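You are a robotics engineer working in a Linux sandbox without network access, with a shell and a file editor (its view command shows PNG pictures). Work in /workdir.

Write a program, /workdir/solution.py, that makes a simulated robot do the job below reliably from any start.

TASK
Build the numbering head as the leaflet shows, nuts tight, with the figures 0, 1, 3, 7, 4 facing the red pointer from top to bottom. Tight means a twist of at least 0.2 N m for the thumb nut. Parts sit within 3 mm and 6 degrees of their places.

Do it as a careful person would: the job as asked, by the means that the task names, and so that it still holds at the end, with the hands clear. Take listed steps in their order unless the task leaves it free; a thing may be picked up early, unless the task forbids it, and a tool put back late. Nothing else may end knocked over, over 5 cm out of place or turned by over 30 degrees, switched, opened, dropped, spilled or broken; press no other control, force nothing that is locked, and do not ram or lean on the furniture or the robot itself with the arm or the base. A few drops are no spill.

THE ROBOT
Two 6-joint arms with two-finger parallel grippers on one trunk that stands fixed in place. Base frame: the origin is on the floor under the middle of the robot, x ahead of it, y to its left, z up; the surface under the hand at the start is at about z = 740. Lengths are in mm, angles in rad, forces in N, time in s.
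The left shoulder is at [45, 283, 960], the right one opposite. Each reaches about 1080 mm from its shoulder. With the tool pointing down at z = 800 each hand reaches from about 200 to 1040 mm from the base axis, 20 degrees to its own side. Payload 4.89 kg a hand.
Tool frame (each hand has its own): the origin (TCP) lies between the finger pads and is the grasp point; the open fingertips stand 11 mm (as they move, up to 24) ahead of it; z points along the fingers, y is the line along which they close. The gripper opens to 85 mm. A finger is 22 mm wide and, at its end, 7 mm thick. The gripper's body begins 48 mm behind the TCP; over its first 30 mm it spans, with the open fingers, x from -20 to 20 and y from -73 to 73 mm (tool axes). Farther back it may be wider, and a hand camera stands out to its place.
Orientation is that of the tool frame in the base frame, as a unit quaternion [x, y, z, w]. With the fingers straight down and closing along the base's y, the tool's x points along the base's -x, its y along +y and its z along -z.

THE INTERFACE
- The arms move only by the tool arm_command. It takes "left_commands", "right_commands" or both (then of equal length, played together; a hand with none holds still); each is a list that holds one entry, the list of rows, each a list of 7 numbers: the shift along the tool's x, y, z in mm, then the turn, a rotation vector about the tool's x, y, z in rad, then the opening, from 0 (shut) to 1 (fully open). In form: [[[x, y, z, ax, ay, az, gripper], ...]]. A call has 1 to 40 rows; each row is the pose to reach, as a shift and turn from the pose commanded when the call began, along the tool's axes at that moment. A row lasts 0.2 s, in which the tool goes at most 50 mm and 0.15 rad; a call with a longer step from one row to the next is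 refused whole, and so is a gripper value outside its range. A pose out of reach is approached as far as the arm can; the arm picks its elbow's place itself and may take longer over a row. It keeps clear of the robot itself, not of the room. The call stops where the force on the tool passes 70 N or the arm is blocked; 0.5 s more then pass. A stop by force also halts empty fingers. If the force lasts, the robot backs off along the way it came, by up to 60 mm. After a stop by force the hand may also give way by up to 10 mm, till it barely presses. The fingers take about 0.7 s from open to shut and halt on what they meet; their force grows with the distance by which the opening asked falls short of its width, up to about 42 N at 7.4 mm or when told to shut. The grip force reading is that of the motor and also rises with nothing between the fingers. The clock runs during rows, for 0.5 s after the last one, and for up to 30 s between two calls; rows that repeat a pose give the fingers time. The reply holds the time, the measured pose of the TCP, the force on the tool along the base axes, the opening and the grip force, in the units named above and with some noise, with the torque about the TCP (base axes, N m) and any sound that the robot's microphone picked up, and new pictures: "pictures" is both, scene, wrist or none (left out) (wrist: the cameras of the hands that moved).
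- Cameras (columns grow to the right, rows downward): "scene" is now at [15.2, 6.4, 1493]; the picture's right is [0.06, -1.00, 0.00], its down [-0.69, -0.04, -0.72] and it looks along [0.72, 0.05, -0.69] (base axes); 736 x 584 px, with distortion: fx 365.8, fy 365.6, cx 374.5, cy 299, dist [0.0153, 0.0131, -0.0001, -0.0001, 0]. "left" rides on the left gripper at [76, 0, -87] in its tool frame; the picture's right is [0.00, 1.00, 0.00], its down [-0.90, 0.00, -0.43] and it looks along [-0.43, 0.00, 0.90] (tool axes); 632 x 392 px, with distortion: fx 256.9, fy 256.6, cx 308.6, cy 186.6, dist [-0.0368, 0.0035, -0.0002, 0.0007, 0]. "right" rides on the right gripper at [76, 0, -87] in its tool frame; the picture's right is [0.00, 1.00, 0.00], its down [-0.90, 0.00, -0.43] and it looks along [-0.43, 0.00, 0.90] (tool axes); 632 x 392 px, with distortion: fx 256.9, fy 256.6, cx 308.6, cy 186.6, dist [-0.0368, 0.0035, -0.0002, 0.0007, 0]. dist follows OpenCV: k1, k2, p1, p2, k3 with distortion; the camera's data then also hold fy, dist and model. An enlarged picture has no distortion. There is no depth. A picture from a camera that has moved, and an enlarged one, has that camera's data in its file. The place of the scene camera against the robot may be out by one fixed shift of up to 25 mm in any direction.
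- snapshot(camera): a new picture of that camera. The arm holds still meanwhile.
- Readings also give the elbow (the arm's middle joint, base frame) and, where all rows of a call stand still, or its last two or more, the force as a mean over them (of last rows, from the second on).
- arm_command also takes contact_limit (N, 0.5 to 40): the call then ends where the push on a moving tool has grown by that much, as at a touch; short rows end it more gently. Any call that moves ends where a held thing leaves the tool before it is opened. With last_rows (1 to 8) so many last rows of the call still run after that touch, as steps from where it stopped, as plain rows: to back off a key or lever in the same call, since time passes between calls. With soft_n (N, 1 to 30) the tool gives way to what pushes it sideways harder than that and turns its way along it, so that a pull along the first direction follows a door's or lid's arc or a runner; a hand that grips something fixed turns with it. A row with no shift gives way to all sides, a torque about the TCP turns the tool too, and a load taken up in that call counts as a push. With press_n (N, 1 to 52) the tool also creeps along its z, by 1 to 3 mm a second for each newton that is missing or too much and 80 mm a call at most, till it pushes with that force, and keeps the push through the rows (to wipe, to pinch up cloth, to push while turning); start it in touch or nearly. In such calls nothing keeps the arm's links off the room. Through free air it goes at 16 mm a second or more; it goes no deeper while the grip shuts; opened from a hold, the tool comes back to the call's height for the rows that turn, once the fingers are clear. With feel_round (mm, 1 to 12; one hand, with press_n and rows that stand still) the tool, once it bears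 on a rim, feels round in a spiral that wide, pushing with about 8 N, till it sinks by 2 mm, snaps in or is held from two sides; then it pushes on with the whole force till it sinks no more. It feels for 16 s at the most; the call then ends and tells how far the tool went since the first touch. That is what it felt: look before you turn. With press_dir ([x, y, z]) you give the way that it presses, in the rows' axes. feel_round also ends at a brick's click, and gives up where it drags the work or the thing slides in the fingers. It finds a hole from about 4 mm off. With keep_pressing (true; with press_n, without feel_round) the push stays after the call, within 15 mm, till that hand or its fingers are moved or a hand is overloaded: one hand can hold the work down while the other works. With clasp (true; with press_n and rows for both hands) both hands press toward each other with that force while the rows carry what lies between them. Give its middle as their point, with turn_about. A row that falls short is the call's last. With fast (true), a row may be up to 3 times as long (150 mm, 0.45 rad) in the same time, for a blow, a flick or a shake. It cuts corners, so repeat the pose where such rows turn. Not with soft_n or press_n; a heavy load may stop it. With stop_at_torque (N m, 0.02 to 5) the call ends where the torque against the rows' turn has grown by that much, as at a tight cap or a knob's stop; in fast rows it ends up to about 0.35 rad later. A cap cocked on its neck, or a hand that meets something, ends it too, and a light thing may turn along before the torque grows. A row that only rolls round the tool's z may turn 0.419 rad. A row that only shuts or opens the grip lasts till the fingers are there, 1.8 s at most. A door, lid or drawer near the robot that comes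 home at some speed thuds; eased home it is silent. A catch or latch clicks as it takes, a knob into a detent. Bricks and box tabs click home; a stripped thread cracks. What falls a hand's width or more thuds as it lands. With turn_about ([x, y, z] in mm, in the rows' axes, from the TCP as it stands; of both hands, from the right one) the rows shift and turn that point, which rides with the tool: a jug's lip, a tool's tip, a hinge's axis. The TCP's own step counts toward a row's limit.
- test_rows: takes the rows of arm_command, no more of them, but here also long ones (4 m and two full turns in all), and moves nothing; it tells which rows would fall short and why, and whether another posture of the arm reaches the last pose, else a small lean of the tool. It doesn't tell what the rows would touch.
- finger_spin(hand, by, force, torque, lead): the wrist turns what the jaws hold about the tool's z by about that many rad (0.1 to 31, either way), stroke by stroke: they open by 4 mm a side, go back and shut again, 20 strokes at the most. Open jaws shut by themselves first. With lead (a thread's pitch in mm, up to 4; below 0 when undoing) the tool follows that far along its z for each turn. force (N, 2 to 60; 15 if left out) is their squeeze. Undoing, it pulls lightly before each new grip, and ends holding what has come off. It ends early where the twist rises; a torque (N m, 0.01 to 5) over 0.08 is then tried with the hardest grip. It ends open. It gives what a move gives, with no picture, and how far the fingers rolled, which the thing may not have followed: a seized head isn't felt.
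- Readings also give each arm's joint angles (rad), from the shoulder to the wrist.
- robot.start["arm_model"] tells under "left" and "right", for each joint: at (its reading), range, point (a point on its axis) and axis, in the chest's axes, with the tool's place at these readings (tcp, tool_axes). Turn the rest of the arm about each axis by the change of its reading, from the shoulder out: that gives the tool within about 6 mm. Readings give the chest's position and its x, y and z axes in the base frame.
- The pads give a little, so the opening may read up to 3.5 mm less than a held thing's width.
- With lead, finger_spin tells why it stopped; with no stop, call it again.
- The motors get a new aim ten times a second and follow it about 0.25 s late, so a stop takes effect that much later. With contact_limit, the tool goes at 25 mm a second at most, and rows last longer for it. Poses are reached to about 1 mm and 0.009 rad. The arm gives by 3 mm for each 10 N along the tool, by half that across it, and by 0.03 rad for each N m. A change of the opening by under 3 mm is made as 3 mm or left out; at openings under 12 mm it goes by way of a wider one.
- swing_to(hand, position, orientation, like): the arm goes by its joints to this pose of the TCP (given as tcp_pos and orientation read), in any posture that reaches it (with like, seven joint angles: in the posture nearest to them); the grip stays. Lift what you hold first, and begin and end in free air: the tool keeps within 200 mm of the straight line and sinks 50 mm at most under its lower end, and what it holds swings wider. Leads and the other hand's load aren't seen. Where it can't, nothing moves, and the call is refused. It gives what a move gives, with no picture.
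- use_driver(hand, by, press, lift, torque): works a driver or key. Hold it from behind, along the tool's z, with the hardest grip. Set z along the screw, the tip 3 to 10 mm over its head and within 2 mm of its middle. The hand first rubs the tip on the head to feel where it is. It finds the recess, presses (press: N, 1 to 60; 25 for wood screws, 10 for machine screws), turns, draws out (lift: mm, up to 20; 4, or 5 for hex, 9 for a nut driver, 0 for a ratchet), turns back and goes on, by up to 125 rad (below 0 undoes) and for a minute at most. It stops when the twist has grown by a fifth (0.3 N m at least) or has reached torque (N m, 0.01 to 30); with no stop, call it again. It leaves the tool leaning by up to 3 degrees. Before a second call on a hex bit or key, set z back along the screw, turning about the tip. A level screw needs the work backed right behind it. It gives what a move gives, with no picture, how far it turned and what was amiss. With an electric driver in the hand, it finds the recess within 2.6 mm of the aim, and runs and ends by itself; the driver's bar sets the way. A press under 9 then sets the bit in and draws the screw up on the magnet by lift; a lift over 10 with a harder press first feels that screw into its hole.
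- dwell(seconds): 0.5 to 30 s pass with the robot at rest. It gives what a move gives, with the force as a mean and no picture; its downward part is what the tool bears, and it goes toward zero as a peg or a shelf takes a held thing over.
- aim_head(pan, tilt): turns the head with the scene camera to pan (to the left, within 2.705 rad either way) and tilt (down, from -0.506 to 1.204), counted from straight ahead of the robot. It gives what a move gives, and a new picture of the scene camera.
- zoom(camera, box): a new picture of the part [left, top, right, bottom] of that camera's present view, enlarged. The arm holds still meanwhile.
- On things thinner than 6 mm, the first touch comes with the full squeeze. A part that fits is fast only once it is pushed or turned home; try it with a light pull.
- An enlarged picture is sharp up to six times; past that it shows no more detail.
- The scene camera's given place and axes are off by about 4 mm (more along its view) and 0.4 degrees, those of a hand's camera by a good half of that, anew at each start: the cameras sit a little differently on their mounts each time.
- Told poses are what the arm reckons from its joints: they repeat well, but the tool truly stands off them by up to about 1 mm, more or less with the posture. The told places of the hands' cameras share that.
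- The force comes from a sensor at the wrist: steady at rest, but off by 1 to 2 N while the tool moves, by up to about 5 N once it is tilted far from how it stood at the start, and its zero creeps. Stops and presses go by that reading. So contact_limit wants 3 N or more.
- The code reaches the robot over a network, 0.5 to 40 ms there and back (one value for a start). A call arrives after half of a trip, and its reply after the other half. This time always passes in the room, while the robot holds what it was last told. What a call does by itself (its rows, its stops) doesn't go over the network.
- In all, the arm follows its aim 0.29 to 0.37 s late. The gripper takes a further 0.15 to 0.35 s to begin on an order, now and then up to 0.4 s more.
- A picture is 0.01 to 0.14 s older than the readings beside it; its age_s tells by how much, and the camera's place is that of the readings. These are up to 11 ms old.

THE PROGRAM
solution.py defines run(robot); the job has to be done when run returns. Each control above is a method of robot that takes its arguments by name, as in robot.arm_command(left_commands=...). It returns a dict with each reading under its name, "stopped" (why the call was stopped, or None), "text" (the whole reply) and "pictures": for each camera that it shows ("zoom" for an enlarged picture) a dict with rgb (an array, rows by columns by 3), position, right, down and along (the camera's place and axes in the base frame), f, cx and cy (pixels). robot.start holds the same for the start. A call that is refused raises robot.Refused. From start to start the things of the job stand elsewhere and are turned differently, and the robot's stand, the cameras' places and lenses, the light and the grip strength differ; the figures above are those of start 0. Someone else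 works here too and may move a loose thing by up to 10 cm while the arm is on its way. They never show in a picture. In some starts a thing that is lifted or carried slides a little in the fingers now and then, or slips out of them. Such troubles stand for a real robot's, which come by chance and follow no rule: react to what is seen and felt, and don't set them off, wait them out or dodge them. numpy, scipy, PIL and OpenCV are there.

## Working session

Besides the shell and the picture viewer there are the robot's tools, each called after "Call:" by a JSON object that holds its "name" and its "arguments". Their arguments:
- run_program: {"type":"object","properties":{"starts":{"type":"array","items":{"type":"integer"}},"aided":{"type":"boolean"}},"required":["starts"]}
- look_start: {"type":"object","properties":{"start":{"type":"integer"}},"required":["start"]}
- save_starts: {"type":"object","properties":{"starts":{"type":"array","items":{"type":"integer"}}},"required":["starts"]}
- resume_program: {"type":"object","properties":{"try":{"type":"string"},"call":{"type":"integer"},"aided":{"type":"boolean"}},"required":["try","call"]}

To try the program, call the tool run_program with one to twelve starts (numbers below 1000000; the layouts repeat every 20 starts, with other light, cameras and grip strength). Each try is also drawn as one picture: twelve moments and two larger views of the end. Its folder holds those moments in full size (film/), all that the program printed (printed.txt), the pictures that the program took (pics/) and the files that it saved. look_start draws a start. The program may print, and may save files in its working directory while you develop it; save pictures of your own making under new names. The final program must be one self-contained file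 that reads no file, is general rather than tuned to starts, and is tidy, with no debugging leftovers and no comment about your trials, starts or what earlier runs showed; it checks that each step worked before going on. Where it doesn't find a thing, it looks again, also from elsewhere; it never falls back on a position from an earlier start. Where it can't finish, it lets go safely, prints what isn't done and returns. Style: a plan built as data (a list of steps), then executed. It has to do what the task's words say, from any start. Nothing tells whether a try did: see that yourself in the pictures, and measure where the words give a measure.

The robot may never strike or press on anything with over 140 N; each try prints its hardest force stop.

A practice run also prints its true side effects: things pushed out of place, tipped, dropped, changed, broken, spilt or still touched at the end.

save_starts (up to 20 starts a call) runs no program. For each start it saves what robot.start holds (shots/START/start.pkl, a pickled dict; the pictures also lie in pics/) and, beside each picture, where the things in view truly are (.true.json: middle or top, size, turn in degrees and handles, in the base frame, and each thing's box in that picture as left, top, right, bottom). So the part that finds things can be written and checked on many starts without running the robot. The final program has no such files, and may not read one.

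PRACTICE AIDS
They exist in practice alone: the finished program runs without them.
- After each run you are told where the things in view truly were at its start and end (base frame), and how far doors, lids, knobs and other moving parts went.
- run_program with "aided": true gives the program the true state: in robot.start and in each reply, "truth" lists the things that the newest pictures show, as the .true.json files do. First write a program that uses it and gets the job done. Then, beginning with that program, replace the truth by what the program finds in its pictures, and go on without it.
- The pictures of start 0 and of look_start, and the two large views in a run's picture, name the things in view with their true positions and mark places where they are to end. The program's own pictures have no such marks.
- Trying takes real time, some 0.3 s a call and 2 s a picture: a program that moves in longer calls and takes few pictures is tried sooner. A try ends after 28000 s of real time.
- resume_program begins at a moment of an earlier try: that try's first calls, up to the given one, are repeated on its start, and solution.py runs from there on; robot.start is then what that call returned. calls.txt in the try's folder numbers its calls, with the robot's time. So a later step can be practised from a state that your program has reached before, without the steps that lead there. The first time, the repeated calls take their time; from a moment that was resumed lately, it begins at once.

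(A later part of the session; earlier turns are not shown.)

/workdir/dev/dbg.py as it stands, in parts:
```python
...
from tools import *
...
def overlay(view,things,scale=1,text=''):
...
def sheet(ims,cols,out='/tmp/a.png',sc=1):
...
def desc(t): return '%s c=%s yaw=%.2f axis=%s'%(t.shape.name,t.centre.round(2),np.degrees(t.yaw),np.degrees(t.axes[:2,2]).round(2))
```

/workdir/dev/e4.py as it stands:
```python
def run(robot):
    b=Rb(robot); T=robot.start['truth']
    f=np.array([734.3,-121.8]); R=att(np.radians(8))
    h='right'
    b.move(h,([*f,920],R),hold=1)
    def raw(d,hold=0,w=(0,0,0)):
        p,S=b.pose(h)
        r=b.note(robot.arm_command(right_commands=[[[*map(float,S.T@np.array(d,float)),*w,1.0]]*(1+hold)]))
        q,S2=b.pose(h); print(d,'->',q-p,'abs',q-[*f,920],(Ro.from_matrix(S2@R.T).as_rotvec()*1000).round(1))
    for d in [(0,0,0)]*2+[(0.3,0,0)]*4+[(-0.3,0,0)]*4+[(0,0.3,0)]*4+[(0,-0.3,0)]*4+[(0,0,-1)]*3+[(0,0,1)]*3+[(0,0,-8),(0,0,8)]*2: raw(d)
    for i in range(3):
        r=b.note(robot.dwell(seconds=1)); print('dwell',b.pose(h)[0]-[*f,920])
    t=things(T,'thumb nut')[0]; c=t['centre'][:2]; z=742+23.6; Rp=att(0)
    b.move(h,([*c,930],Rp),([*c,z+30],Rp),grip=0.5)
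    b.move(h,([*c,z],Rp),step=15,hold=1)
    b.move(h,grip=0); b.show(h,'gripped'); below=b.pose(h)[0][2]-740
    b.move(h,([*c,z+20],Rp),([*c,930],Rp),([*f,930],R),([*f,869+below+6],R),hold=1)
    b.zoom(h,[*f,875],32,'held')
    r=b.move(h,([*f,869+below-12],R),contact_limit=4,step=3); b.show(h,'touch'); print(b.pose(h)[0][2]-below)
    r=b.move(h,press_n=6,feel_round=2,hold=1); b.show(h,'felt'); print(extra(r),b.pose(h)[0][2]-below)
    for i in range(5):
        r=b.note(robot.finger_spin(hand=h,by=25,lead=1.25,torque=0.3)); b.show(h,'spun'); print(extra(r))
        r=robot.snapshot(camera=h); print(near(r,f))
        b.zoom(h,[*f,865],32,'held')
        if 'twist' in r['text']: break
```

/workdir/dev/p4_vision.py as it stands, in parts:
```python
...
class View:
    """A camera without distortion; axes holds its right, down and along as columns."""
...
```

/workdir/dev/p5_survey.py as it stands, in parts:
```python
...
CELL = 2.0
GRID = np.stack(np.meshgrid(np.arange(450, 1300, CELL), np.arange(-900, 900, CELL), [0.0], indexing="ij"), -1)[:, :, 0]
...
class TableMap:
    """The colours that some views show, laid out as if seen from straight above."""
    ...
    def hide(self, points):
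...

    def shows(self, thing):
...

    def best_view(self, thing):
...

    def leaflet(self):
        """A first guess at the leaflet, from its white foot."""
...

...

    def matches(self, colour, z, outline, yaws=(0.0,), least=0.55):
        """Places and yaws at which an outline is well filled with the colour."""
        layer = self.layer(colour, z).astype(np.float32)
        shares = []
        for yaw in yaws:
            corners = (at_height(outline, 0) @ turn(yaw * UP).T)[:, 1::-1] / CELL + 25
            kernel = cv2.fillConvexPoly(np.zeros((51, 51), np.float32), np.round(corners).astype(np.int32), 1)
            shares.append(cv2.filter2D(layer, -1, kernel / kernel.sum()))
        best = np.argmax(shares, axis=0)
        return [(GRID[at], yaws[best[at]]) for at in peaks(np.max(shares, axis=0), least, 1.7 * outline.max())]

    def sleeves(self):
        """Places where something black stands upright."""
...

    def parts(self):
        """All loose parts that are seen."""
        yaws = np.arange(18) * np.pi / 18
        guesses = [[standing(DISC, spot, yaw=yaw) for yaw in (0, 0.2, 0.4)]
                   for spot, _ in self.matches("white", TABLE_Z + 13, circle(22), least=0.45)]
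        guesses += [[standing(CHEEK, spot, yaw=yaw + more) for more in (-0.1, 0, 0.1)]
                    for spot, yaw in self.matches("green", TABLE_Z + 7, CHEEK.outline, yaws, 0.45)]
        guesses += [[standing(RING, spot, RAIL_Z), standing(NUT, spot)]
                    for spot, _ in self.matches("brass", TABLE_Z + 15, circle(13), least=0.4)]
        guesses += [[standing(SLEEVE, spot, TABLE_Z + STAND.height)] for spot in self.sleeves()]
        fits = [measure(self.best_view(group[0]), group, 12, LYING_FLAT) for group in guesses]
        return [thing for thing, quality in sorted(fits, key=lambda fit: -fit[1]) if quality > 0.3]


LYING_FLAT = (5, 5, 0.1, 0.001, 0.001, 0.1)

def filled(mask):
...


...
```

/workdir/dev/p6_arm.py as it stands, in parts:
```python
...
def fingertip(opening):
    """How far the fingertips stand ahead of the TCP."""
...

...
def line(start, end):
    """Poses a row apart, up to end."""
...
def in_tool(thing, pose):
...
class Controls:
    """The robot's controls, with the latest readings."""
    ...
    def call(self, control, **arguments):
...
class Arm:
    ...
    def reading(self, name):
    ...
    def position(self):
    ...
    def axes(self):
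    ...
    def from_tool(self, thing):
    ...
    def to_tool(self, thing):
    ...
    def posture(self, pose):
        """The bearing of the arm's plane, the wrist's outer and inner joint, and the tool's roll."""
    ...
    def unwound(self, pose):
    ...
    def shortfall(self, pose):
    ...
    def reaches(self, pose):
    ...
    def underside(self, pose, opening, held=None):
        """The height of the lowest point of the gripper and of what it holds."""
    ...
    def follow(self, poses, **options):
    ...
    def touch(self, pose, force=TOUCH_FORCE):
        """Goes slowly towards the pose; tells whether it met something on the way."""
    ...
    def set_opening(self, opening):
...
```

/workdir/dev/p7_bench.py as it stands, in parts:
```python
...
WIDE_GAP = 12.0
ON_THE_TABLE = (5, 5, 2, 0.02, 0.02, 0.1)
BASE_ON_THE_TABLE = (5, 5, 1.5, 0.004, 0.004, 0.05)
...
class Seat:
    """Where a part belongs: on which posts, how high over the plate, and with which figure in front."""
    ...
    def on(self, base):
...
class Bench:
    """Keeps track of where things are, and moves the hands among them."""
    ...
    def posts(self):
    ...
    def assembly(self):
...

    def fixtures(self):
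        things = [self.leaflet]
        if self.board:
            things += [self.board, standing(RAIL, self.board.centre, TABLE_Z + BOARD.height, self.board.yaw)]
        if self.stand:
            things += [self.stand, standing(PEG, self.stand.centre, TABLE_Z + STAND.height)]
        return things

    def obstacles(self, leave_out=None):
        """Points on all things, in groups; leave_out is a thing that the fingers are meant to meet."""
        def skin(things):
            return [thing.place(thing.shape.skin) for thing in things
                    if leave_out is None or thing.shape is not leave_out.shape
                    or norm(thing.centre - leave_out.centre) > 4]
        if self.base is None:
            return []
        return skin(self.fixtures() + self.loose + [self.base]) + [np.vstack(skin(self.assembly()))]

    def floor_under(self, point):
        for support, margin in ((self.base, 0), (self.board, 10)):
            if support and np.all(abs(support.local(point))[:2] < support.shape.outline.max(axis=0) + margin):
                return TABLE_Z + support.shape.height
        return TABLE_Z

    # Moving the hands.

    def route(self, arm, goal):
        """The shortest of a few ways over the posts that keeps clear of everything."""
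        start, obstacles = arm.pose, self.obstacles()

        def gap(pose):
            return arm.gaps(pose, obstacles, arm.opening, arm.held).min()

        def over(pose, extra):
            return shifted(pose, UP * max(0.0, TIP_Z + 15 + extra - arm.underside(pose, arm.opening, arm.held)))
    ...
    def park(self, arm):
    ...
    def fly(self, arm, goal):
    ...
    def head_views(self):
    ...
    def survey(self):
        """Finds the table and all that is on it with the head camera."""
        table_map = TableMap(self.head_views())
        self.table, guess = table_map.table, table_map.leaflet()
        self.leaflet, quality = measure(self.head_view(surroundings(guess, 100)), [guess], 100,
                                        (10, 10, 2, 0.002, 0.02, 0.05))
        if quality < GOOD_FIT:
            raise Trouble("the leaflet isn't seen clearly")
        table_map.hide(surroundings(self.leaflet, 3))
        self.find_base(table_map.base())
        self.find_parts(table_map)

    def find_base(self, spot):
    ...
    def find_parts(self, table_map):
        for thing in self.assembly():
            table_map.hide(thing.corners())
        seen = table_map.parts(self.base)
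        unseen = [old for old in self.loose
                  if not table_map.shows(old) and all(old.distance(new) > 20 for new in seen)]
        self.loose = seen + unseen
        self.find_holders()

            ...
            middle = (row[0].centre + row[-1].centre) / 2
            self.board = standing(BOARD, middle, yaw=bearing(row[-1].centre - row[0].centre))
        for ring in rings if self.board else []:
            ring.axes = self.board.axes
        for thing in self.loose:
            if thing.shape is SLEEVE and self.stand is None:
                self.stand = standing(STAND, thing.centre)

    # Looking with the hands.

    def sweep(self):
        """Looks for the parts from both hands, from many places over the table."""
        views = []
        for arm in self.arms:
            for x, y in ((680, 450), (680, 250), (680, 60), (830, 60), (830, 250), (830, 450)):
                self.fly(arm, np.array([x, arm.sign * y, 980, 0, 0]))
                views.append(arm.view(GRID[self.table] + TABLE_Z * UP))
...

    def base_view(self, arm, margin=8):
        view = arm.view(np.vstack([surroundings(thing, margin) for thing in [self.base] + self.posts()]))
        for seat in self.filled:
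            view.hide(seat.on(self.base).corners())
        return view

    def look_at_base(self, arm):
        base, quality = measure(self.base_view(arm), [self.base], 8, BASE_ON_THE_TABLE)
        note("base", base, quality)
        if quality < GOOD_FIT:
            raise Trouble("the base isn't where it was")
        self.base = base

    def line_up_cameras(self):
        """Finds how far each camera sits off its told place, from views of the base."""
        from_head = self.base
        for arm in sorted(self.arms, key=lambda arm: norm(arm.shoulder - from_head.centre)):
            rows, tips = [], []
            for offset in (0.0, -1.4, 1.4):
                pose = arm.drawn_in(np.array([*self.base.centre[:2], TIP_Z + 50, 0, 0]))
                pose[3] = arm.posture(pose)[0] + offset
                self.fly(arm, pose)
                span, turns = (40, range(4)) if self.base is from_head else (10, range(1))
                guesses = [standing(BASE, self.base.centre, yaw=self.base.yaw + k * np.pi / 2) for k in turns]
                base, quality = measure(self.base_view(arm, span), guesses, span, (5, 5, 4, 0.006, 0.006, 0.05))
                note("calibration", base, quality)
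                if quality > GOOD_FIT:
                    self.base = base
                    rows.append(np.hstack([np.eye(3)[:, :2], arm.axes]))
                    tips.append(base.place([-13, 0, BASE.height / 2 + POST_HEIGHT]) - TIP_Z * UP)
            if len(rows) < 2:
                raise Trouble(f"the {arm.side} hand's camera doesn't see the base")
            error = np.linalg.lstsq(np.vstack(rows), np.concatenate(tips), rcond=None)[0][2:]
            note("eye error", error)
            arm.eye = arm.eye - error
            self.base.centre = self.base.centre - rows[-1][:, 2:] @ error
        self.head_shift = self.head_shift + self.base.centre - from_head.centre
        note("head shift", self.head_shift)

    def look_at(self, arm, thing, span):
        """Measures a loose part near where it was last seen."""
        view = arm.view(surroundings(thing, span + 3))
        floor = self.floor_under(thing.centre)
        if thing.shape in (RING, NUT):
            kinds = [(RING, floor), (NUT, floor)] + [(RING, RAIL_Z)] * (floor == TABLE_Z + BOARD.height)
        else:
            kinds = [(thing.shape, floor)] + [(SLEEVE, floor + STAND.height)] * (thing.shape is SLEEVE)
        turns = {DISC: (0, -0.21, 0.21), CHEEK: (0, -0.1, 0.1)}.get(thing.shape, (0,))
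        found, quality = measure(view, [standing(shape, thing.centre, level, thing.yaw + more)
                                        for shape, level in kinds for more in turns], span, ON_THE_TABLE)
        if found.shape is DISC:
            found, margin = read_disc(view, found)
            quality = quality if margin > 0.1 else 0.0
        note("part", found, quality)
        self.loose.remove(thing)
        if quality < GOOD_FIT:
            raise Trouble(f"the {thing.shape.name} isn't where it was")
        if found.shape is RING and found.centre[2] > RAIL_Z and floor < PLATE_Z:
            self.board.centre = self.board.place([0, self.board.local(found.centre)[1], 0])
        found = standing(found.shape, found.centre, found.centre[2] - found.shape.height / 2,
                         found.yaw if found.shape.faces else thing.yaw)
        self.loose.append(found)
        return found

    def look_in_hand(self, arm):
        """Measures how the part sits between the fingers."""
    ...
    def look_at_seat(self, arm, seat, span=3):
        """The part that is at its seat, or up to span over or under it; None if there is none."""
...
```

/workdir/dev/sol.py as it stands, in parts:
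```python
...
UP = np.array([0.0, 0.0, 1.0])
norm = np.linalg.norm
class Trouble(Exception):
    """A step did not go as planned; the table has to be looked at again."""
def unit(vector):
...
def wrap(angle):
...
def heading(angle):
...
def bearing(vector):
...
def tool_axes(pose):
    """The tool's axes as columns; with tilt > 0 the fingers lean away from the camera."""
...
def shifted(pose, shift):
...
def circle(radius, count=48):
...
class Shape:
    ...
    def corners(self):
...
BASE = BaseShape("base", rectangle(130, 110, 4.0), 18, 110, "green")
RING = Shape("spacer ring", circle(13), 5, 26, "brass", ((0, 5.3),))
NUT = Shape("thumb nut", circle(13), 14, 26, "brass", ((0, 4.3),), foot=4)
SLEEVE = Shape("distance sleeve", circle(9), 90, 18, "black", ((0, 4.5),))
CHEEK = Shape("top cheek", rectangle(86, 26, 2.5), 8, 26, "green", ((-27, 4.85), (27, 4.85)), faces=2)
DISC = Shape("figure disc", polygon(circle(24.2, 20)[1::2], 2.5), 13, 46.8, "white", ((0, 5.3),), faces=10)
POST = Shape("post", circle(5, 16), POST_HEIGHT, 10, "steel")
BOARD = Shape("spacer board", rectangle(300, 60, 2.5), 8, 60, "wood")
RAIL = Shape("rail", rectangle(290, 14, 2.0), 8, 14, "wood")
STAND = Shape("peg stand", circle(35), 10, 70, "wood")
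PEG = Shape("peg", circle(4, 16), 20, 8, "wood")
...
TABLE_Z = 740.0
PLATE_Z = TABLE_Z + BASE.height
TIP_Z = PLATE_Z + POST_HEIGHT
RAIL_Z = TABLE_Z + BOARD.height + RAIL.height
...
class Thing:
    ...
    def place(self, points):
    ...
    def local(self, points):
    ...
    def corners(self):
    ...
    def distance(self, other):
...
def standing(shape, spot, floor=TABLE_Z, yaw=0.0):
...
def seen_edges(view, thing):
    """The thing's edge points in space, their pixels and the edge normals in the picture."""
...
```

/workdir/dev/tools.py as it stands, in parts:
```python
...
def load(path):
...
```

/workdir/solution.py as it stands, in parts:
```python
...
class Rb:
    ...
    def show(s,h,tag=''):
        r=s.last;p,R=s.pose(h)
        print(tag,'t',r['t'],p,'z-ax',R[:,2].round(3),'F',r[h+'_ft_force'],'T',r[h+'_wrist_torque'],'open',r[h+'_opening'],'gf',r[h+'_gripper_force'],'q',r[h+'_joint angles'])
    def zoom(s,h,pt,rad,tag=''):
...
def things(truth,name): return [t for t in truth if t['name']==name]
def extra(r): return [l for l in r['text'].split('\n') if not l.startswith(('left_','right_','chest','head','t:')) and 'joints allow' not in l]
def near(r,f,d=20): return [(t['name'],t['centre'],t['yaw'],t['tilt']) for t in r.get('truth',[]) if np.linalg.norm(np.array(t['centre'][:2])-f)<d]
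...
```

```bash
cd /workdir && python - <<'E'
s=open('dev/p5_survey.py').read()
s=s.replace('''    def matches(self, colour, z, outline, yaws=(0.0,), least=0.55):
        """Places and yaws at which an outline is well filled with the colour."""
        layer = self.layer(colour, z).astype(np.float32)
        shares = []''','''    def matches(self, colour, z, outline, yaws=(0.0,)):
        """Places and yaws at which an outline is well filled with the colour."""
        layer = self.layer(colour, z).astype(np.float32)
        shares = []''').replace("np.max(shares, axis=0), least, 1.7","np.max(shares, axis=0), 0.42, 1.7")
old=s[s.index("    def parts(self"):s.index("LYING_FLAT =")]
new='''    def parts(self, base):
        """All loose parts that are seen, each with the place it was seen from."""
        groups = [[standing(DISC, spot, yaw=yaw) for yaw in (0, 0.21, 0.42)]
                  for spot, _ in self.matches("white", TABLE_Z + DISC.height, circle(22))]
        groups += [[standing(RING, spot, RAIL_Z), standing(NUT, spot)]
                   for spot, _ in self.matches("brass", TABLE_Z + NUT.height, RING.outline)]
        groups += [[standing(SLEEVE, spot, TABLE_Z + STAND.height)] for spot in self.sleeves()]
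        found = [self.fit(group) for group in groups]
        self.hide(base.corners())
        found += [self.fit([standing(CHEEK, spot, yaw=yaw + more) for more in (-0.1, 0, 0.1)])
                  for spot, yaw in self.matches("green", TABLE_Z + CHEEK.height, CHEEK.outline, HALF_TURN)]
        return [(thing, eye) for thing, eye, quality in found if quality > 0.3]

    def fit(self, guesses):
        view = self.best_view(guesses[0])
        thing, quality = measure(view, guesses, 12, LYING_FLAT)
        return thing, view.eye, quality


HALF_TURN = np.arange(18) * np.pi / 18
'''
s=s.replace(old,new)
open('dev/p5_survey.py','w').write(s)

s=open('dev/p7_bench.py').read()
old=s[s.index("    def fixtures(self"):s.index("    def obstacles(self")]
new='''    def holders(self):
        """The things that parts lie on, each before the one that it stands on."""
        things = [self.base]
        if self.board:
            things += [standing(RAIL, self.board.centre, TABLE_Z + BOARD.height, self.board.yaw), self.board]
        if self.stand:
            things += [self.stand]
        return things

'''
s=s.replace(old,new)
s=s.replace('''        return skin(self.fixtures() + self.loose + [self.base]) + [np.vstack(skin(self.assembly()))]
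''','''        peg = [standing(PEG, self.stand.centre, TABLE_Z + STAND.height)] if self.stand else []
        return skin([self.leaflet] + self.holders() + peg + self.loose) + [np.vstack(skin(self.assembly()))]
''')
old=s[s.index("    def floor_under(self"):s.index("    # Moving the hands")]
new='''    def floor_under(self, point):
        for holder in self.holders():
            if np.all(abs(holder.local(point))[:2] < holder.shape.outline.max(axis=0) + 3):
                return holder.corners()[:, 2].max()
        return TABLE_Z

    def settled(self, thing, eye):
        """The thing moved along the line of sight to where something bears it."""
        sight = (thing.centre - eye) / (thing.centre - eye)[2]
        for floor in [holder.corners()[:, 2].max() for holder in self.holders()] + [TABLE_Z]:
            centre = thing.centre + sight * (floor - thing.corners()[:, 2].min())
            if abs(self.floor_under(centre) - floor) < 2:
                break
        return Thing(thing.shape, centre, thing.axes)

'''
s=s.replace(old,new)
old=s[s.index("        seen = table_map.parts"):s.index("    # Looking with the hands")]
new='''        sightings = table_map.parts(self.base)
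        self.find_holders([thing for thing, _ in sightings])
        seen = [self.settled(thing, eye) for thing, eye in sightings]
        self.loose = seen + [old for old in self.loose
                             if not table_map.shows(old) and all(old.distance(new) > 25 for new in seen)]
        note("survey", self.base, self.leaflet, self.board, *self.loose)

    def find_holders(self, parts):
        """The rings' board lies under a row of them, the peg stand under the sleeve."""
        rings = [thing for thing in parts if thing.shape is RING]
        rows = [[ring for ring in rings if abs(np.cross(unit(b.centre - a.centre), ring.centre - a.centre)[2]) < 6]
                for a, b in combinations(rings, 2)]
        row = sorted(max(rows, key=len, default=[]), key=lambda ring: ring.centre[0])
        if len(row) >= (5 if self.board else 3):
            middle = (row[0].centre + row[-1].centre) / 2
            self.board = standing(BOARD, middle, yaw=bearing(row[-1].centre - row[0].centre))
        for thing in parts:
            if thing.shape is RING and self.board:
                thing.axes = self.board.axes
            if thing.shape is SLEEVE and self.stand is None:
                self.stand = standing(STAND, thing.centre)

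'''
s=s.replace(old,new)
s=s.replace('''        """Finds the table and all that is on it with the head camera."""
        table_map = TableMap(self.head_views())
''','''        """Finds all that is on the table with the head camera."""
        self.find_parts(self.find_fixtures())

    def find_fixtures(self):
        """Finds the table, the leaflet and the base with the head camera; returns its map."""
        table_map = TableMap(self.head_views())
''').replace('''        self.find_base(table_map.base())
        self.find_parts(table_map)
''','''        self.find_base(table_map.base())
        return table_map
''')
old=s[s.index("        floor = self.floor_under(thing.centre)\n        if thing.shape in"):s.index("        if found.shape is DISC:\n            found, margin")]
new='''        floors = {self.floor_under(thing.centre), TABLE_Z}
        if thing.shape in (RING, NUT):
            kinds = [(shape, floor) for shape in (RING, NUT) for floor in floors]
        else:
            kinds = [(thing.shape, floor) for floor in floors]
        turns = {DISC: (0, -0.21, 0.21), CHEEK: (0, -0.1, 0.1)}.get(thing.shape, (0,))
        found, quality = measure(view, [standing(shape, thing.centre, floor, thing.yaw + more)
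                                        for shape, floor in kinds for more in turns], span, ON_THE_TABLE)
'''
s=s.replace(old,new)
s=s.replace("if found.shape is RING and found.centre[2] > RAIL_Z and floor < PLATE_Z:","if found.shape is RING and self.board and abs(self.board.local(found.centre)[1]) < 15 and found.centre[2] > RAIL_Z:")
open('dev/p7_bench.py','w').write(s)
E
cat > dev/p8_plan.py <<'E'
# ---------------------------------------------------------------- choosing grasps

TILTS = np.arange(-5, 6) * 0.15
GRIPS = {RING: (0, 7), DISC: (0, 7), NUT: (2, 7), CHEEK: (0, 4), SLEEVE: (30, 20), POST: (0, 12)}
LEAST_GAP = 1.5
ENGAGED_Z = 840.0
DETOUR = 30.0


@dataclass
class Grasp:
    arm: Arm
    pose: np.ndarray
    opening: float
    direct: bool = True


def bottom(thing):
    return thing.corners()[:, 2].min()


def crowding(gaps):
    """A price for coming near to things."""
    return np.inf if gaps.min() < LEAST_GAP else np.sum(np.maximum(WIDE_GAP - gaps, 0) ** 2) / WIDE_GAP


def grip_pose(bench, part, yaw, tilt):
    """The pose that puts as much of the pads on the part as the floor under the fingers allows."""
    (level, deepest), width = GRIPS[part.shape], part.shape.width
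    middle = part.place([0, 0, level])
    floor = max(bench.floor_under(middle + sign * (width / 2 + 4) * heading(yaw + np.pi / 2)) for sign in (1, -1))
    room, cos, sin = middle[2] - floor - 1.8, np.cos(tilt), abs(np.sin(tilt))
    inset = min(PAD_HALF_WIDTH, max(room / (cos + sin), PAD_HALF_WIDTH - 25 * sin))
    depth = min(deepest, (room - inset * sin) / cos)
    if depth < 0:
        return None
    pose = np.array([0, 0, 0, yaw, tilt])
    return shifted(pose, middle - tool_axes(pose) @ [np.sign(tilt) * (PAD_HALF_WIDTH - inset), 0,
                                                     fingertip(width) - depth])


def grasps(bench, part):
    """Ways to grip the part that are within reach, the plainest first, each with its price."""
    count = part.shape.faces or 24
    yaws = part.yaw + np.arange(count) * 2 * np.pi / count + (np.pi / 2 if part.shape is DISC else 0)
    poses = [pose for yaw in yaws for tilt in TILTS if (pose := grip_pose(bench, part, yaw, tilt)) is not None]
    found = []
    for arm in bench.arms:
        now = arm.pose
        for pose in map(arm.unwound, poses):
            if arm.reaches(pose) and arm.reaches(shifted(pose, 40 * UP)):
                price = 15 * abs(pose[4]) + 0.5 * abs(pose[3] - now[3]) + norm(pose[:3] - now[:3]) / 150
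                found.append((price, arm, pose))
    return sorted(found, key=lambda entry: entry[0])


def choose_grasp(bench, part, price_after):
    """The best grasp; price_after(arm, pose) rates what has to follow it."""
    obstacles, best, least = bench.obstacles(leave_out=part), None, np.inf
    for price, arm, pose in grasps(bench, part):
        if price >= least:
            break
        shut = arm.gaps(pose, obstacles, part.shape.width)
        for play, dearer in ((18, 0), (10, 3)):
            opening = part.shape.width + play
            gaps = [shut] + [arm.gaps(shifted(pose, rise * UP), obstacles, opening) for rise in (0, 20, 40)]
            total = price + dearer + crowding(np.min(gaps, axis=0))
            if total < least:
                after = price_after(arm, pose)
                if total + min(after, DETOUR) < least:
                    least, best = total + min(after, DETOUR), Grasp(arm, pose, opening, after < DETOUR)
    if best is None:
        raise Trouble(f"no way to grip the {part.shape.name}")
    return best


def put_poses(arm, held, target, yaw, any_way=False):
    """Poses that bring the held part upright to the target, those nearest to that yaw first."""
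    tilt = np.arctan2(-held.axes[0, 2], -held.axes[2, 2])
    if any_way or not held.shape.faces:
        yaws = yaw + np.arange(16) * np.pi / 8
    else:
        first = target.yaw - bearing(tool_axes([0, 0, 0, 0, tilt]) @ held.axes[:, 0])
        yaws = [first] if held.shape is DISC else [first, first + np.pi]
    poses = [np.array([0, 0, 0, turned, tilt]) for turned in yaws]
    poses = [arm.unwound(shifted(pose, target.centre - tool_axes(pose) @ held.centre)) for pose in poses]
    return sorted(poses, key=lambda pose: abs(pose[3] - yaw))


def choose_put(arm, held, target, yaw, obstacles, rises, any_way=False):
    """The price and pose of the best way to the target; the hand has to be free at these heights over it."""
    best, least = None, np.inf
    for pose in put_poses(arm, held, target, yaw, any_way):
        price = 0.5 * abs(pose[3] - yaw)
        stations = [shifted(pose, rise * UP) for rise in rises]
        if price < least and all(map(arm.reaches, stations)):
            price += crowding(np.min([arm.gaps(stations[0], obstacles, held.shape.width)]
                                     + [arm.gaps(station, obstacles, held.shape.width + 12) for station in stations],
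                                     axis=0))
            if price < least:
                best, least = pose, price
    return least, best


def choose_threading(bench, arm, held, seat, yaw, obstacles):
    """The price and pose of the best way to bring the held part down the post to its seat."""
    target = seat.on(bench.base)
    rises = np.linspace(max(0.0, ENGAGED_Z - bottom(target)), TIP_Z + 15 - bottom(target), 3)
    return choose_put(arm, held, target, yaw, obstacles, rises)


def lowest_free(arm, pose, obstacles, highest):
    """The pose raised, by at most highest, till the hand is free there and all the way up."""
    width, rise = arm.held.shape.width, highest
    while rise > 0:
        lower = shifted(pose, max(0.0, rise - 2) * UP)
        if not arm.reaches(lower) or min(arm.gaps(lower, obstacles, w).min() for w in (width, width + 12)) < 4:
            break
        rise = max(0.0, rise - 2)
    return shifted(pose, rise * UP)


def free_spots(bench):
    """Empty places on the table, the roomiest and easiest to reach for both hands first."""
    free = bench.table.astype(np.uint8)
    cells = np.round((np.vstack(bench.obstacles()) - GRID[0, 0])[:, :2] / CELL).astype(int)
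    free[tuple(np.clip(cells, 0, np.array(free.shape) - 1).T)] = 0
    room = (cv2.distanceTransform(free, cv2.DIST_L2, 5) * CELL)[::8, ::8]
    spots = GRID[::8, ::8]
    beyond = sum(np.maximum(norm((spots - arm.shoulder)[..., :2], axis=-1) - 860, 0) for arm in bench.arms)
    price = 0.3 * beyond - np.minimum(room, 100) + 0.02 * norm(spots - bench.base.centre * [1, 1, 0], axis=-1)
    return spots[room > 55][np.argsort(price[room > 55])]


def upright_pose(arm, spot, z):
    """The tool straight down over the spot, with its roll in the middle of its range."""
    pose = np.array([spot[0], spot[1], z, 0.0, 0.0])
    pose[3] = arm.posture(pose)[0]
    return pose


E
cat > dev/p9_job.py <<'E'
# ---------------------------------------------------------------- the work

THREAD_PITCH = 1.25
NUT_TORQUE = 0.3
NUT_RUN = 6.6
SPIN_Z = TIP_Z + 42
PLACE_TOLERANCE, TURN_TOLERANCE = 2.0, np.radians(3)


class Job:
    def __init__(self, robot):
        self.bench = Bench(robot)
        self.lined_up = False

    # The steps of the plan.

    def look_round(self):
        if not self.lined_up:
            self.bench.find_fixtures()
            self.bench.line_up_cameras()
            self.lined_up = True
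        self.bench.survey()

    def bring_base_near(self):
        """Draws the base in by a post, if no hand could stand upright over both of them."""
        bench = self.bench
        for _ in range(3):
            arm, beyond = max((self.nearest_arm(post) for post in bench.posts()), key=lambda entry: entry[1])
            if beyond < -3:
                return
            shift = self.free_shift(bearing(arm.shoulder - bench.base.centre), beyond + 12)
            post = min(bench.posts(), key=lambda post: norm(post.centre - arm.shoulder))
            grasp = choose_grasp(bench, post, lambda arm, pose: 0.0)
            arm = grasp.arm
            arm.set_opening(grasp.opening)
            bench.fly(arm, shifted(grasp.pose, 75 * UP))
            before = bench.base
            bench.look_at_base(arm)
            pose = shifted(grasp.pose, bench.base.centre - before.centre)
            self.grip(arm, post, pose)
            arm.touch(shifted(pose, shift), force=35)
            arm.held = None
            arm.set_opening(grasp.opening)
            bench.base.centre = bench.base.centre + (arm.position - pose[:3]) * [1, 1, 0]
            self.withdraw(arm)
            bench.look_at_base(arm, span=15)
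        raise Trouble("the base is out of reach")

    def mount(self, seat, again):
        """Brings a part to its seat, and sees that it is there."""
        part = self.inspect(seat) if again else None
        if part is None:
            arm = self.fetch(seat)
            self.thread(arm, seat)
            part = self.inspect(seat, arm)
        for _ in range(3):
            if part is None:
                raise Trouble(f"the {seat.shape.name} isn't on its post")
            if self.is_seated(part, seat):
                self.bench.filled.append(seat)
                return
            part = self.inspect(seat, self.reseat(part, seat))
        raise Trouble(f"the {seat.shape.name} doesn't sit right")

    def tighten(self, seat):
        """Screws down the nut that rests on the seat's post, till it takes the torque."""
        bench = self.bench
        arm, beyond = self.nearest_arm(seat.on(bench.base))
        if beyond > 0:
            raise Trouble("the nut is out of reach")
        arm.set_opening(NUT.width + 12)
        bench.fly(arm, upright_pose(arm, seat.on(bench.base).centre, SPIN_Z))
        bench.look_at_base(arm)
        nut = bench.look_at_seat(arm, seat, NUT_RUN + 4)
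        if nut is None:
            raise Trouble("no nut is seen on the post")
        reach_down = fingertip(NUT.width)
        if arm.touch(upright_pose(arm, seat.on(bench.base).centre, bottom(nut) + NUT.foot + reach_down)):
            raise Trouble("something is in the way of the fingers")
        tight = False
        while not tight and (room := arm.position[2] - reach_down - PLATE_Z - seat.level - 1.5) > 0.3:
            reply = bench.controls.call("finger_spin", hand=arm.side, lead=THREAD_PITCH, torque=NUT_TORQUE,
                                        by=min(16.0, 2 * np.pi * room / THREAD_PITCH))
            note("spin", arm.position, reply["text"])
            tight = "rose to the torque" in reply["text"]
            if reply["stopped"] and not tight:
                break
        self.withdraw(arm)
        bench.look_at_base(arm)
        nut = bench.look_at_seat(arm, seat, NUT_RUN + 4)
        if not tight or nut is None or not self.is_seated(nut, seat):
            raise Trouble("the nut isn't tight on the cheek")
        bench.filled = [other for other in bench.filled if (other.shape, other.posts) != (NUT, seat.posts)] + [seat]

    def clear_hands(self):
        for arm in self.bench.arms:
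            if arm.held is not None:
                self.set_down(arm)
            if norm(arm.position - arm.home[:3]) > 10:
                arm.set_opening(max(arm.asked_opening, 40.0))
                self.bench.park(arm)

    # Taking, threading and putting down.

    def nearest_arm(self, thing):
        """The arm that can best stand upright over the thing, and by how much it falls short of that."""
        return min(((arm, arm.shortfall(upright_pose(arm, thing.centre, SPIN_Z))) for arm in self.bench.arms),
                   key=lambda entry: entry[1])

    def free_shift(self, direction, length):
        """A shift of the base by that length in about that direction that keeps it off the other things."""
        bench = self.bench
        others = np.vstack([thing.place(thing.shape.skin) for thing in bench.loose + bench.holders()[1:]])
        half = BASE.outline.max(axis=0)

        def gap(shift):
            return norm(np.maximum(abs(bench.base.local(others - shift))[:, :2] - half, 0), axis=1).min()

        shifts = [length / np.cos(aside) * heading(direction + aside) for aside in (0, 0.35, -0.35, 0.7, -0.7)]
        return max(shifts, key=lambda shift: min(gap(shift), WIDE_GAP))

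    def next_part(self, shape):
        bench = self.bench
        for look_again in (bench.survey, bench.sweep, None):
            parts = [thing for thing in bench.loose if thing.shape is shape]
            if parts:
                return min(parts, key=lambda thing: thing.centre[0])
            if look_again:
                look_again()
        raise Trouble(f"no {shape.name} is found")

    def fetch(self, seat):
        """Takes up a part so that it can go to the seat, by way of a nearer place if need be."""
        part = self.next_part(seat.shape)
        for _ in range(3):
            grasp = self.take(part, seat)
            if grasp.direct:
                return grasp.arm
            part = self.set_down(grasp.arm)
        raise Trouble(f"no way to bring the {seat.shape.name} to its post")

    def take(self, part, seat):
        bench = self.bench

        def price_after(arm, pose):
            return choose_threading(bench, arm, in_tool(part, pose), seat, pose[3], obstacles)[0]

        for looks in range(6):
            obstacles = bench.obstacles(leave_out=part)
            grasp = choose_grasp(bench, part, price_after)
            arm, way = grasp.arm, grasp.pose - grasp.arm.pose
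            note("grasp", arm.side, grasp.pose, grasp.opening, grasp.direct)
            arm.set_opening(grasp.opening)
            if looks >= 2 and norm(way[:2]) < 2.5 and norm(way[3:]) < 0.1:
                self.grip(arm, part, grasp.pose)
                bench.loose.remove(part)
                arm.rise(35)
                return grasp
            clear = part.corners()[:, 2].max() + 8 - arm.underside(grasp.pose, grasp.opening)
            bench.fly(arm, shifted(grasp.pose, (clear if looks else clear + 50) * UP))
            part = bench.look_at(arm, part, 6 if looks else 20)
            if part.shape is not seat.shape:
                raise Trouble(f"that is no {seat.shape.name}")
        raise Trouble(f"the {part.shape.name} doesn't keep still")

    def grip(self, arm, part, pose):
        if arm.touch(pose):
            arm.rise(30)
            raise Trouble(f"something is in the way at the {part.shape.name}")
        opening = arm.asked_opening
        arm.set_opening(0.0)
        note("grip", arm.position - pose[:3], arm.opening, arm.reading("ft_force"))
        if not -4 < arm.opening - part.shape.width < 1.5:
            arm.set_opening(opening)
            arm.rise(30)
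            raise Trouble(f"the {part.shape.name} isn't between the pads")
        arm.held = arm.to_tool(part)
        arm.held.centre[1] = 0.0

    def release(self, arm):
        width, arm.held = arm.held.shape.width, None
        arm.set_opening(width + 12)
        self.withdraw(arm)

    def withdraw(self, arm):
        arm.rise(max(10.0, TIP_Z + 15 - arm.underside(arm.pose, arm.opening, arm.held)))

    def threading_pose(self, arm, seat):
        _, pose = choose_threading(self.bench, arm, arm.held, seat, arm.pose[3], self.bench.obstacles())
        if pose is None:
            raise Trouble(f"the {seat.shape.name} can't go to its post as it is held")
        return pose

    def thread(self, arm, seat):
        """Lowers the held part over its post and lets it go as far down as the hand can get."""
        bench, over_tip = self.bench, TIP_Z - PLATE_Z - seat.level
        for attempt in range(3):
            pose = self.threading_pose(arm, seat)
            bench.fly(arm, shifted(pose, (over_tip + 25) * UP + 30 * heading(pose[3])))
            bench.look_at_base(arm)
            bench.look_in_hand(arm)
            pose = self.threading_pose(arm, seat)
            bench.fly(arm, shifted(pose, (over_tip + 20) * UP))
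            arm.go(shifted(pose, (over_tip + 6) * UP))
            note("over", arm.position - pose[:3])
            if self.lower(arm, pose, seat, feel_tip=attempt > 0):
                return self.release(arm)
            self.withdraw(arm)
        raise Trouble(f"the {seat.shape.name} doesn't go over its post")

    def lower(self, arm, pose, seat, feel_tip):
        """Lowers the part towards the pose, feeling its way where it is held up; tells whether it got through."""
        seat_z = PLATE_Z + seat.level
        goal = lowest_free(arm, pose, self.bench.obstacles(), max(0.0, ENGAGED_Z - seat_z))
        through = max(seat_z, ENGAGED_Z) + 3
        for _ in range(2):
            arm.touch(np.array([*arm.position[:2], goal[2] - 3 * (seat.shape is NUT), *goal[3:]]))
            level = seat_z + arm.position[2] - pose[2]
            note("lowered", level, arm.position - pose[:3], arm.reading("ft_force"))
            if level < through or (level > TIP_Z - 4 and not feel_tip):
                return level < through
            arm.play(np.zeros((1, 6)), press_n=8, feel_round=3 if level > TIP_Z - 4 else 2,
                     press_dir=[float(value) for value in -UP @ arm.axes])
            note("felt", arm.position - pose[:3], arm.controls.readings["stopped"])
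            if seat_z + arm.position[2] - pose[2] < through:
                if arm.position[2] < goal[2] - 1:
                    arm.go(shifted(arm.pose, (goal[2] - arm.position[2]) * UP))
                return True
        return False

    def set_down(self, arm):
        """Puts the held part on a free place of the table; returns it."""
        bench, held = self.bench, arm.held
        obstacles = bench.obstacles()
        for spot in free_spots(bench)[:60]:
            target = standing(held.shape, spot)
            _, pose = choose_put(arm, held, target, arm.pose[3], obstacles, (2, 40), any_way=True)
            if pose is not None:
                break
        else:
            raise Trouble(f"no free place for the {held.shape.name}")
        pose = shifted(pose, max(0.0, TABLE_Z + 1 - arm.underside(pose, arm.opening)) * UP)
        bench.fly(arm, shifted(pose, 20 * UP))
        arm.touch(shifted(pose, -0.5 * UP))
        put = arm.from_tool(held)
        bench.loose.append(standing(held.shape, put.centre, yaw=put.yaw))
        arm.held = None
        arm.set_opening(held.shape.width + 12)
        arm.rise(40)
        return bench.loose[-1]

    # Checking and correcting.

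    def inspect(self, seat, arm=None):
        """The part that is on the seat's post and not yet counted, or None."""
        bench = self.bench
        for aside in ([None] if arm else []) + [1.0, -1.0]:
            if aside is not None:
                arm, _ = self.nearest_arm(seat.on(bench.base))
                pose = upright_pose(arm, seat.on(bench.base).centre, SPIN_Z)
                arm.set_opening(70.0)
                bench.fly(arm, pose + [0, 0, 0, aside, 0])
            bench.look_at_base(arm)
            part = (bench.look_at_seat(arm, seat)
                    or bench.look_at_seat(arm, seat, TIP_Z - PLATE_Z - seat.level))
            if part:
                return part
        return None

    def is_seated(self, part, seat):
        target = seat.on(self.bench.base)
        turned = abs(wrap(part.yaw - target.yaw)) if seat.shape is DISC else 0.0
        return abs(part.centre[2] - target.centre[2]) < PLACE_TOLERANCE and turned < TURN_TOLERANCE

    def reseat(self, part, seat):
        """Takes a part that is on its post once more, turns it right and lowers it; returns the arm."""
        bench, target = self.bench, seat.on(self.bench.base)
        rise = part.centre[2] - target.centre[2]
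        part = standing(part.shape, target.centre, bottom(target) + rise, part.yaw)

        def price_after(arm, pose):
            return choose_put(arm, in_tool(part, pose), target, pose[3], bench.obstacles(), (max(rise, 0),))[0]

        grasp = choose_grasp(bench, part, price_after)
        if not grasp.direct:
            raise Trouble(f"the {seat.shape.name} can't be turned where it is")
        arm = grasp.arm
        arm.set_opening(grasp.opening)
        bench.fly(arm, shifted(grasp.pose, (TIP_Z + 15 - arm.underside(grasp.pose, grasp.opening)) * UP))
        bench.look_at_base(arm)
        moved = seat.on(bench.base).centre - target.centre
        self.grip(arm, Thing(part.shape, part.centre + moved, part.axes), shifted(grasp.pose, moved))
        start = arm.pose
        pose = put_poses(arm, arm.held, seat.on(bench.base), start[3])[0]
        arm.follow([shifted(step, part.centre + moved + UP - step[:3] - tool_axes(step) @ arm.held.centre)
                    for step in line(start, np.array([*start[:3], *pose[3:]]))])
        if rise > PLACE_TOLERANCE:
            self.lower(arm, pose, seat, feel_tip=True)
        self.release(arm)
        return arm


# ---------------------------------------------------------------- the plan

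FIGURES_FROM_THE_TOP = (0, 1, 3, 7, 4)
ATTEMPTS = 7


@dataclass
class Step:
    words: str
    action: str
    seat: Seat = None


def make_plan():
    """The leaflet's steps, in its order."""
    plan = [Step("find the base and the parts", "look_round"), Step("bring the base within reach", "bring_base_near")]
    level = 0.0
    for figure in reversed(FIGURES_FROM_THE_TOP):
        plan.append(Step(f"put on the ring under figure {figure}", "mount", Seat(RING, ("front",), level)))
        level += RING.height
        plan.append(Step(f"put on the disc with figure {figure}", "mount", Seat(DISC, ("front",), level, figure)))
        level += DISC.height
    plan.append(Step("put on the sleeve", "mount", Seat(SLEEVE, ("rear",), 0.0)))
    plan.append(Step("put on the top cheek", "mount", Seat(CHEEK, ("front", "rear"), level)))
    level += CHEEK.height
    for post in ("rear", "front"):
        plan.append(Step(f"put on the {post} nut", "mount", Seat(NUT, (post,), level + NUT_RUN)))
        plan.append(Step(f"tighten the {post} nut", "tighten", Seat(NUT, (post,), level)))
    return plan + [Step("take the hands away", "clear_hands")]


def carry_out(job, step):
    """Tries a step till it has worked, with a fresh look at the table after each mishap."""
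    for attempt in range(ATTEMPTS):
        try:
            if attempt:
                job.clear_hands()
                job.look_round()
            if step.action == "mount":
                job.mount(step.seat, again=attempt > 0)
            else:
                getattr(job, step.action)(*[step.seat] * bool(step.seat))
            return True
        except Trouble as trouble:
            print(f"{step.words}: {trouble}")
            note("TROUBLE", trouble)
    return False


def run(robot):
    job, plan = Job(robot), make_plan()
    for done, step in enumerate(plan):
        note("STEP", step.words)
        if not carry_out(job, step):
            carry_out(job, plan[-1])
            print("Not done:", "; ".join(left.words for left in plan[done:-1]))
            return
    print("The numbering head is built and both nuts are tight.")
E
python - <<'E'
s=open('/workdir/dev/p7_bench.py').read()
s=s.replace('''    def look_at_base(self, arm):
        base, quality = measure(self.base_view(arm), [self.base], 8, BASE_ON_THE_TABLE)''','''    def look_at_base(self, arm, span=8):
        guesses = [standing(BASE, self.base.centre, yaw=self.base.yaw + more) for more in (0, -span / 150, span / 150)]
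        base, quality = measure(self.base_view(arm, span), guesses, span, BASE_ON_THE_TABLE)''')
s=s.replace("def base_view(self, arm, margin=8):","def base_view(self, arm, margin):")
open('/workdir/dev/p7_bench.py','w').write(s)
E
cat > dev/debug_tail.py <<'E'


# ---- development logging
np.set_printoptions(precision=2, suppress=True, linewidth=250)
_D = dict(calls=0, robot=None, t=0, n=0)
_call0, _measure0 = Controls.call, measure
def _call(self, control, **a):
    _D['calls'] += 1
    r = _call0(self, control, **a)
    _D['t'] = r.get('t', _D['t'])
    if r.get('stopped'): note('stopped', control, r['stopped'][:70])
    snd = [l for l in r['text'].split('\n') if 'sound' in l or 'microphone' in l]
    if snd: note('SOUND', snd)
    return r
Controls.call = _call
def measure(view, guesses, span, slack, *a, **k):
    thing, q = _measure0(view, guesses, span, slack, *a, **k)
    _D['last'] = (view, thing, q)
    return thing, q
def _fmt(x):
    if isinstance(x, Thing):
        return '%s%s y%.1f a%s' % (x.shape.name.split()[-1], x.centre.round(2), np.degrees(x.yaw), np.degrees(x.axes[:2, 2]).round(1))
    if isinstance(x, float): return '%.2f' % x
    if isinstance(x, str) and '\n' in x:
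        return str([l for l in x.split('\n') if not l.startswith(('left_', 'right_', 'chest', 'head', 't:')) and 'joints allow' not in l])
    return str(x)
def note(*a):
    with open('log.txt', 'a') as f: f.write('%d t%.0f ' % (_D['calls'], _D['t']) + ' '.join(map(_fmt, a)) + '\n')
    if a[0] in ('base', 'calibration', 'part', 'held', 'seat') and 'last' in _D:
        view, thing, q = _D['last']
        im = view.rgb.copy(); im[view.cover > 0] = (im[view.cover > 0] * 0.7 + np.array([0, 0, 70])).astype(np.uint8)
        pts, px, _ = seen_edges(view, thing)
        for p in px[view.shows(pts)]: cv2.circle(im, (int(round(p[0] * 16)), int(round(p[1] * 16))), 12, (255, 0, 255), -1, cv2.LINE_AA, 4)
        cv2.putText(im, '%d %s %.2f' % (_D['calls'], a[0], q), (3, 380), 0, 0.7, (255, 255, 0), 2)
        cv2.imwrite('fit_%03d_%s.jpg' % (_D['calls'], a[0]), im[..., ::-1])
E
cat > build.sh <<'E'
#!/bin/bash
# dev/sol.py = parts + logging; dev/final.py = parts without the note() lines
cd /workdir; cat dev/p[0-9]*.py dev/debug_tail.py > dev/sol.py
cat dev/p[0-9]*.py | grep -v '^ *note(' > dev/final.py
E
./build.sh; python -c "
import sys; sys.path.insert(0,'dev'); import sol, final"; wc -l dev/final.py
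```

```text
1505 dev/final.py
```

```bash
cd /workdir && cp dev/sol.py solution.py
```

```text
(no output)
```

Call:
{"name": "run_program", "arguments": {"starts": [0]}}

```text
start 0: the program ran to its end; ended at 12 s after 31 calls; force stops 0; side effects: none; picture: runs/010_start0/film.png
truly, at the start (base frame, mm): numbering head base middle [748.0, -120.0, 805.0], turned -82.0 degrees; spacer ring middle [819.0, -249.0, 758.0], turned -87.0 degrees; figure disc middle [658.0, 210.0, 746.0], turned 67.0 degrees; spacer ring middle [879.0, -246.0, 758.0], turned -87.0 degrees; figure disc middle [772.0, 165.0, 746.0], turned 72.0 degrees; spacer ring middle [939.0, -243.0, 758.0], turned -87.0 degrees; figure disc middle [659.0, 300.0, 746.0], turned -170.0 degrees; spacer ring middle [999.0, -239.0, 758.0], turned -87.0 degrees; figure disc middle [718.0, 32.0, 746.0], turned -57.0 degrees; spacer ring middle [1059.0, -236.0, 758.0], turned -87.0 degrees; figure disc middle [699.0, 493.0, 746.0], turned -139.0 degrees; distance sleeve middle [863.0, -26.0, 795.0], turned -98.0 degrees; top cheek middle [638.0, 104.0, 744.0], turned 155.0 degrees; thumb nut middle [654.0, -322.0, 747.0], turned -171.0 degrees; thumb nut middle [703.0, -353.0, 747.0], turned -111.0 degrees; spacer board middle [939.0, -243.0, 748.0], turned -87.0 degrees
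truly, at the end (base frame, mm): numbering head base middle [748.0, -120.0, 805.0], turned -82.0 degrees; spacer ring middle [819.0, -249.0, 758.0], turned -87.0 degrees; figure disc middle [658.0, 210.0, 746.0], turned 67.0 degrees; spacer ring middle [879.0, -246.0, 758.0], turned -87.0 degrees; figure disc middle [772.0, 165.0, 746.0], turned 72.0 degrees; spacer ring middle [939.0, -243.0, 758.0], turned -87.0 degrees; figure disc middle [659.0, 300.0, 746.0], turned -170.0 degrees; spacer ring middle [999.0, -239.0, 758.0], turned -87.0 degrees; figure disc middle [718.0, 32.0, 746.0], turned -57.0 degrees; spacer ring middle [1059.0, -236.0, 758.0], turned -87.0 degrees; figure disc middle [699.0, 493.0, 746.0], turned -139.0 degrees; distance sleeve middle [863.0, -26.0, 795.0], turned -98.0 degrees; top cheek middle [638.0, 104.0, 744.0], turned 155.0 degrees; thumb nut middle [654.0, -322.0, 747.0], turned -171.0 degrees; thumb nut middle [703.0, -353.0, 747.0], turned -111.0 degrees
find the base and the parts: the leaflet isn't seen clearly
find the base and the parts: the leaflet isn't seen clearly
find the base and the parts: the leaflet isn't seen clearly
find the base and the parts: the leaflet isn't seen clearly
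find the base and the parts: the leaflet isn't seen clearly
find the base and the parts: the leaflet isn't seen clearly
find the base and the parts: the leaflet isn't seen clearly
Not done: find the base and the parts; bring the base within reach; put on the ring under figure 4; put on the disc with figure 4; put on the ring under figure 7; put on the disc with figure 7; put on the ring under figure 3; put on the disc with figure 3; put on the ring under figure 1; put on the disc with figure 1; put on the ring under figure 0; put on the disc with figure 0; put on the sleeve; put on the top cheek; put on the rear nut; tighten the rear nut; put on the front nut; tighten the front nut
```

```bash
cd /workdir && ls runs/010_start0 runs/010_start0/pics | head -30; cat > dev/t7.py <<'E'
import sys,time; sys.path.insert(0,'dev')
from dbg import *
P='runs/010_start0/pics/%03d_zoom.png'
m=TableMap([View(load(P%n)) for n in(4,5,6)]); g=m.leaflet(); v=View(load(P%7))
L,q=measure(v,[g],100,(10,10,2,.002,.02,.05)); print(desc(g),desc(L),q)
sheet([overlay(v,[g]),overlay(v,[L])],2)
E
python dev/t7.py
```

```text
runs/010_start0:
calls.txt
film
film.png
log.txt
pics
printed.txt
solution.py

runs/010_start0/pics:
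000_left.json
000_left.png
000_right.json
000_right.png
000_scene.json
000_scene.png
004_scene.json
004_scene.png
005_zoom.json
005_zoom.png
006_zoom.json
006_zoom.png
007_zoom.json
007_zoom.png
008_zoom.json
008_zoom.png
009_zoom.json
009_zoom.png
010_zoom.json
010_zoom.pngTraceback (most recent call last):
  File "/workdir/dev/t7.py", line 4, in <module>
    m=TableMap([View(load(P%n)) for n in(4,5,6)]); g=m.leaflet(); v=View(load(P%7))
                     ~~~~^^^^^
  File "/workdir/dev/tools.py", line 6, in load
    c=json.load(open(path[:-4]+'.json'))
                ~~~~^^^^^^^^^^^^^^^^^^^
FileNotFoundError: [Errno 2] No such file or directory: 'runs/010_start0/pics/004_zoom.json'
```

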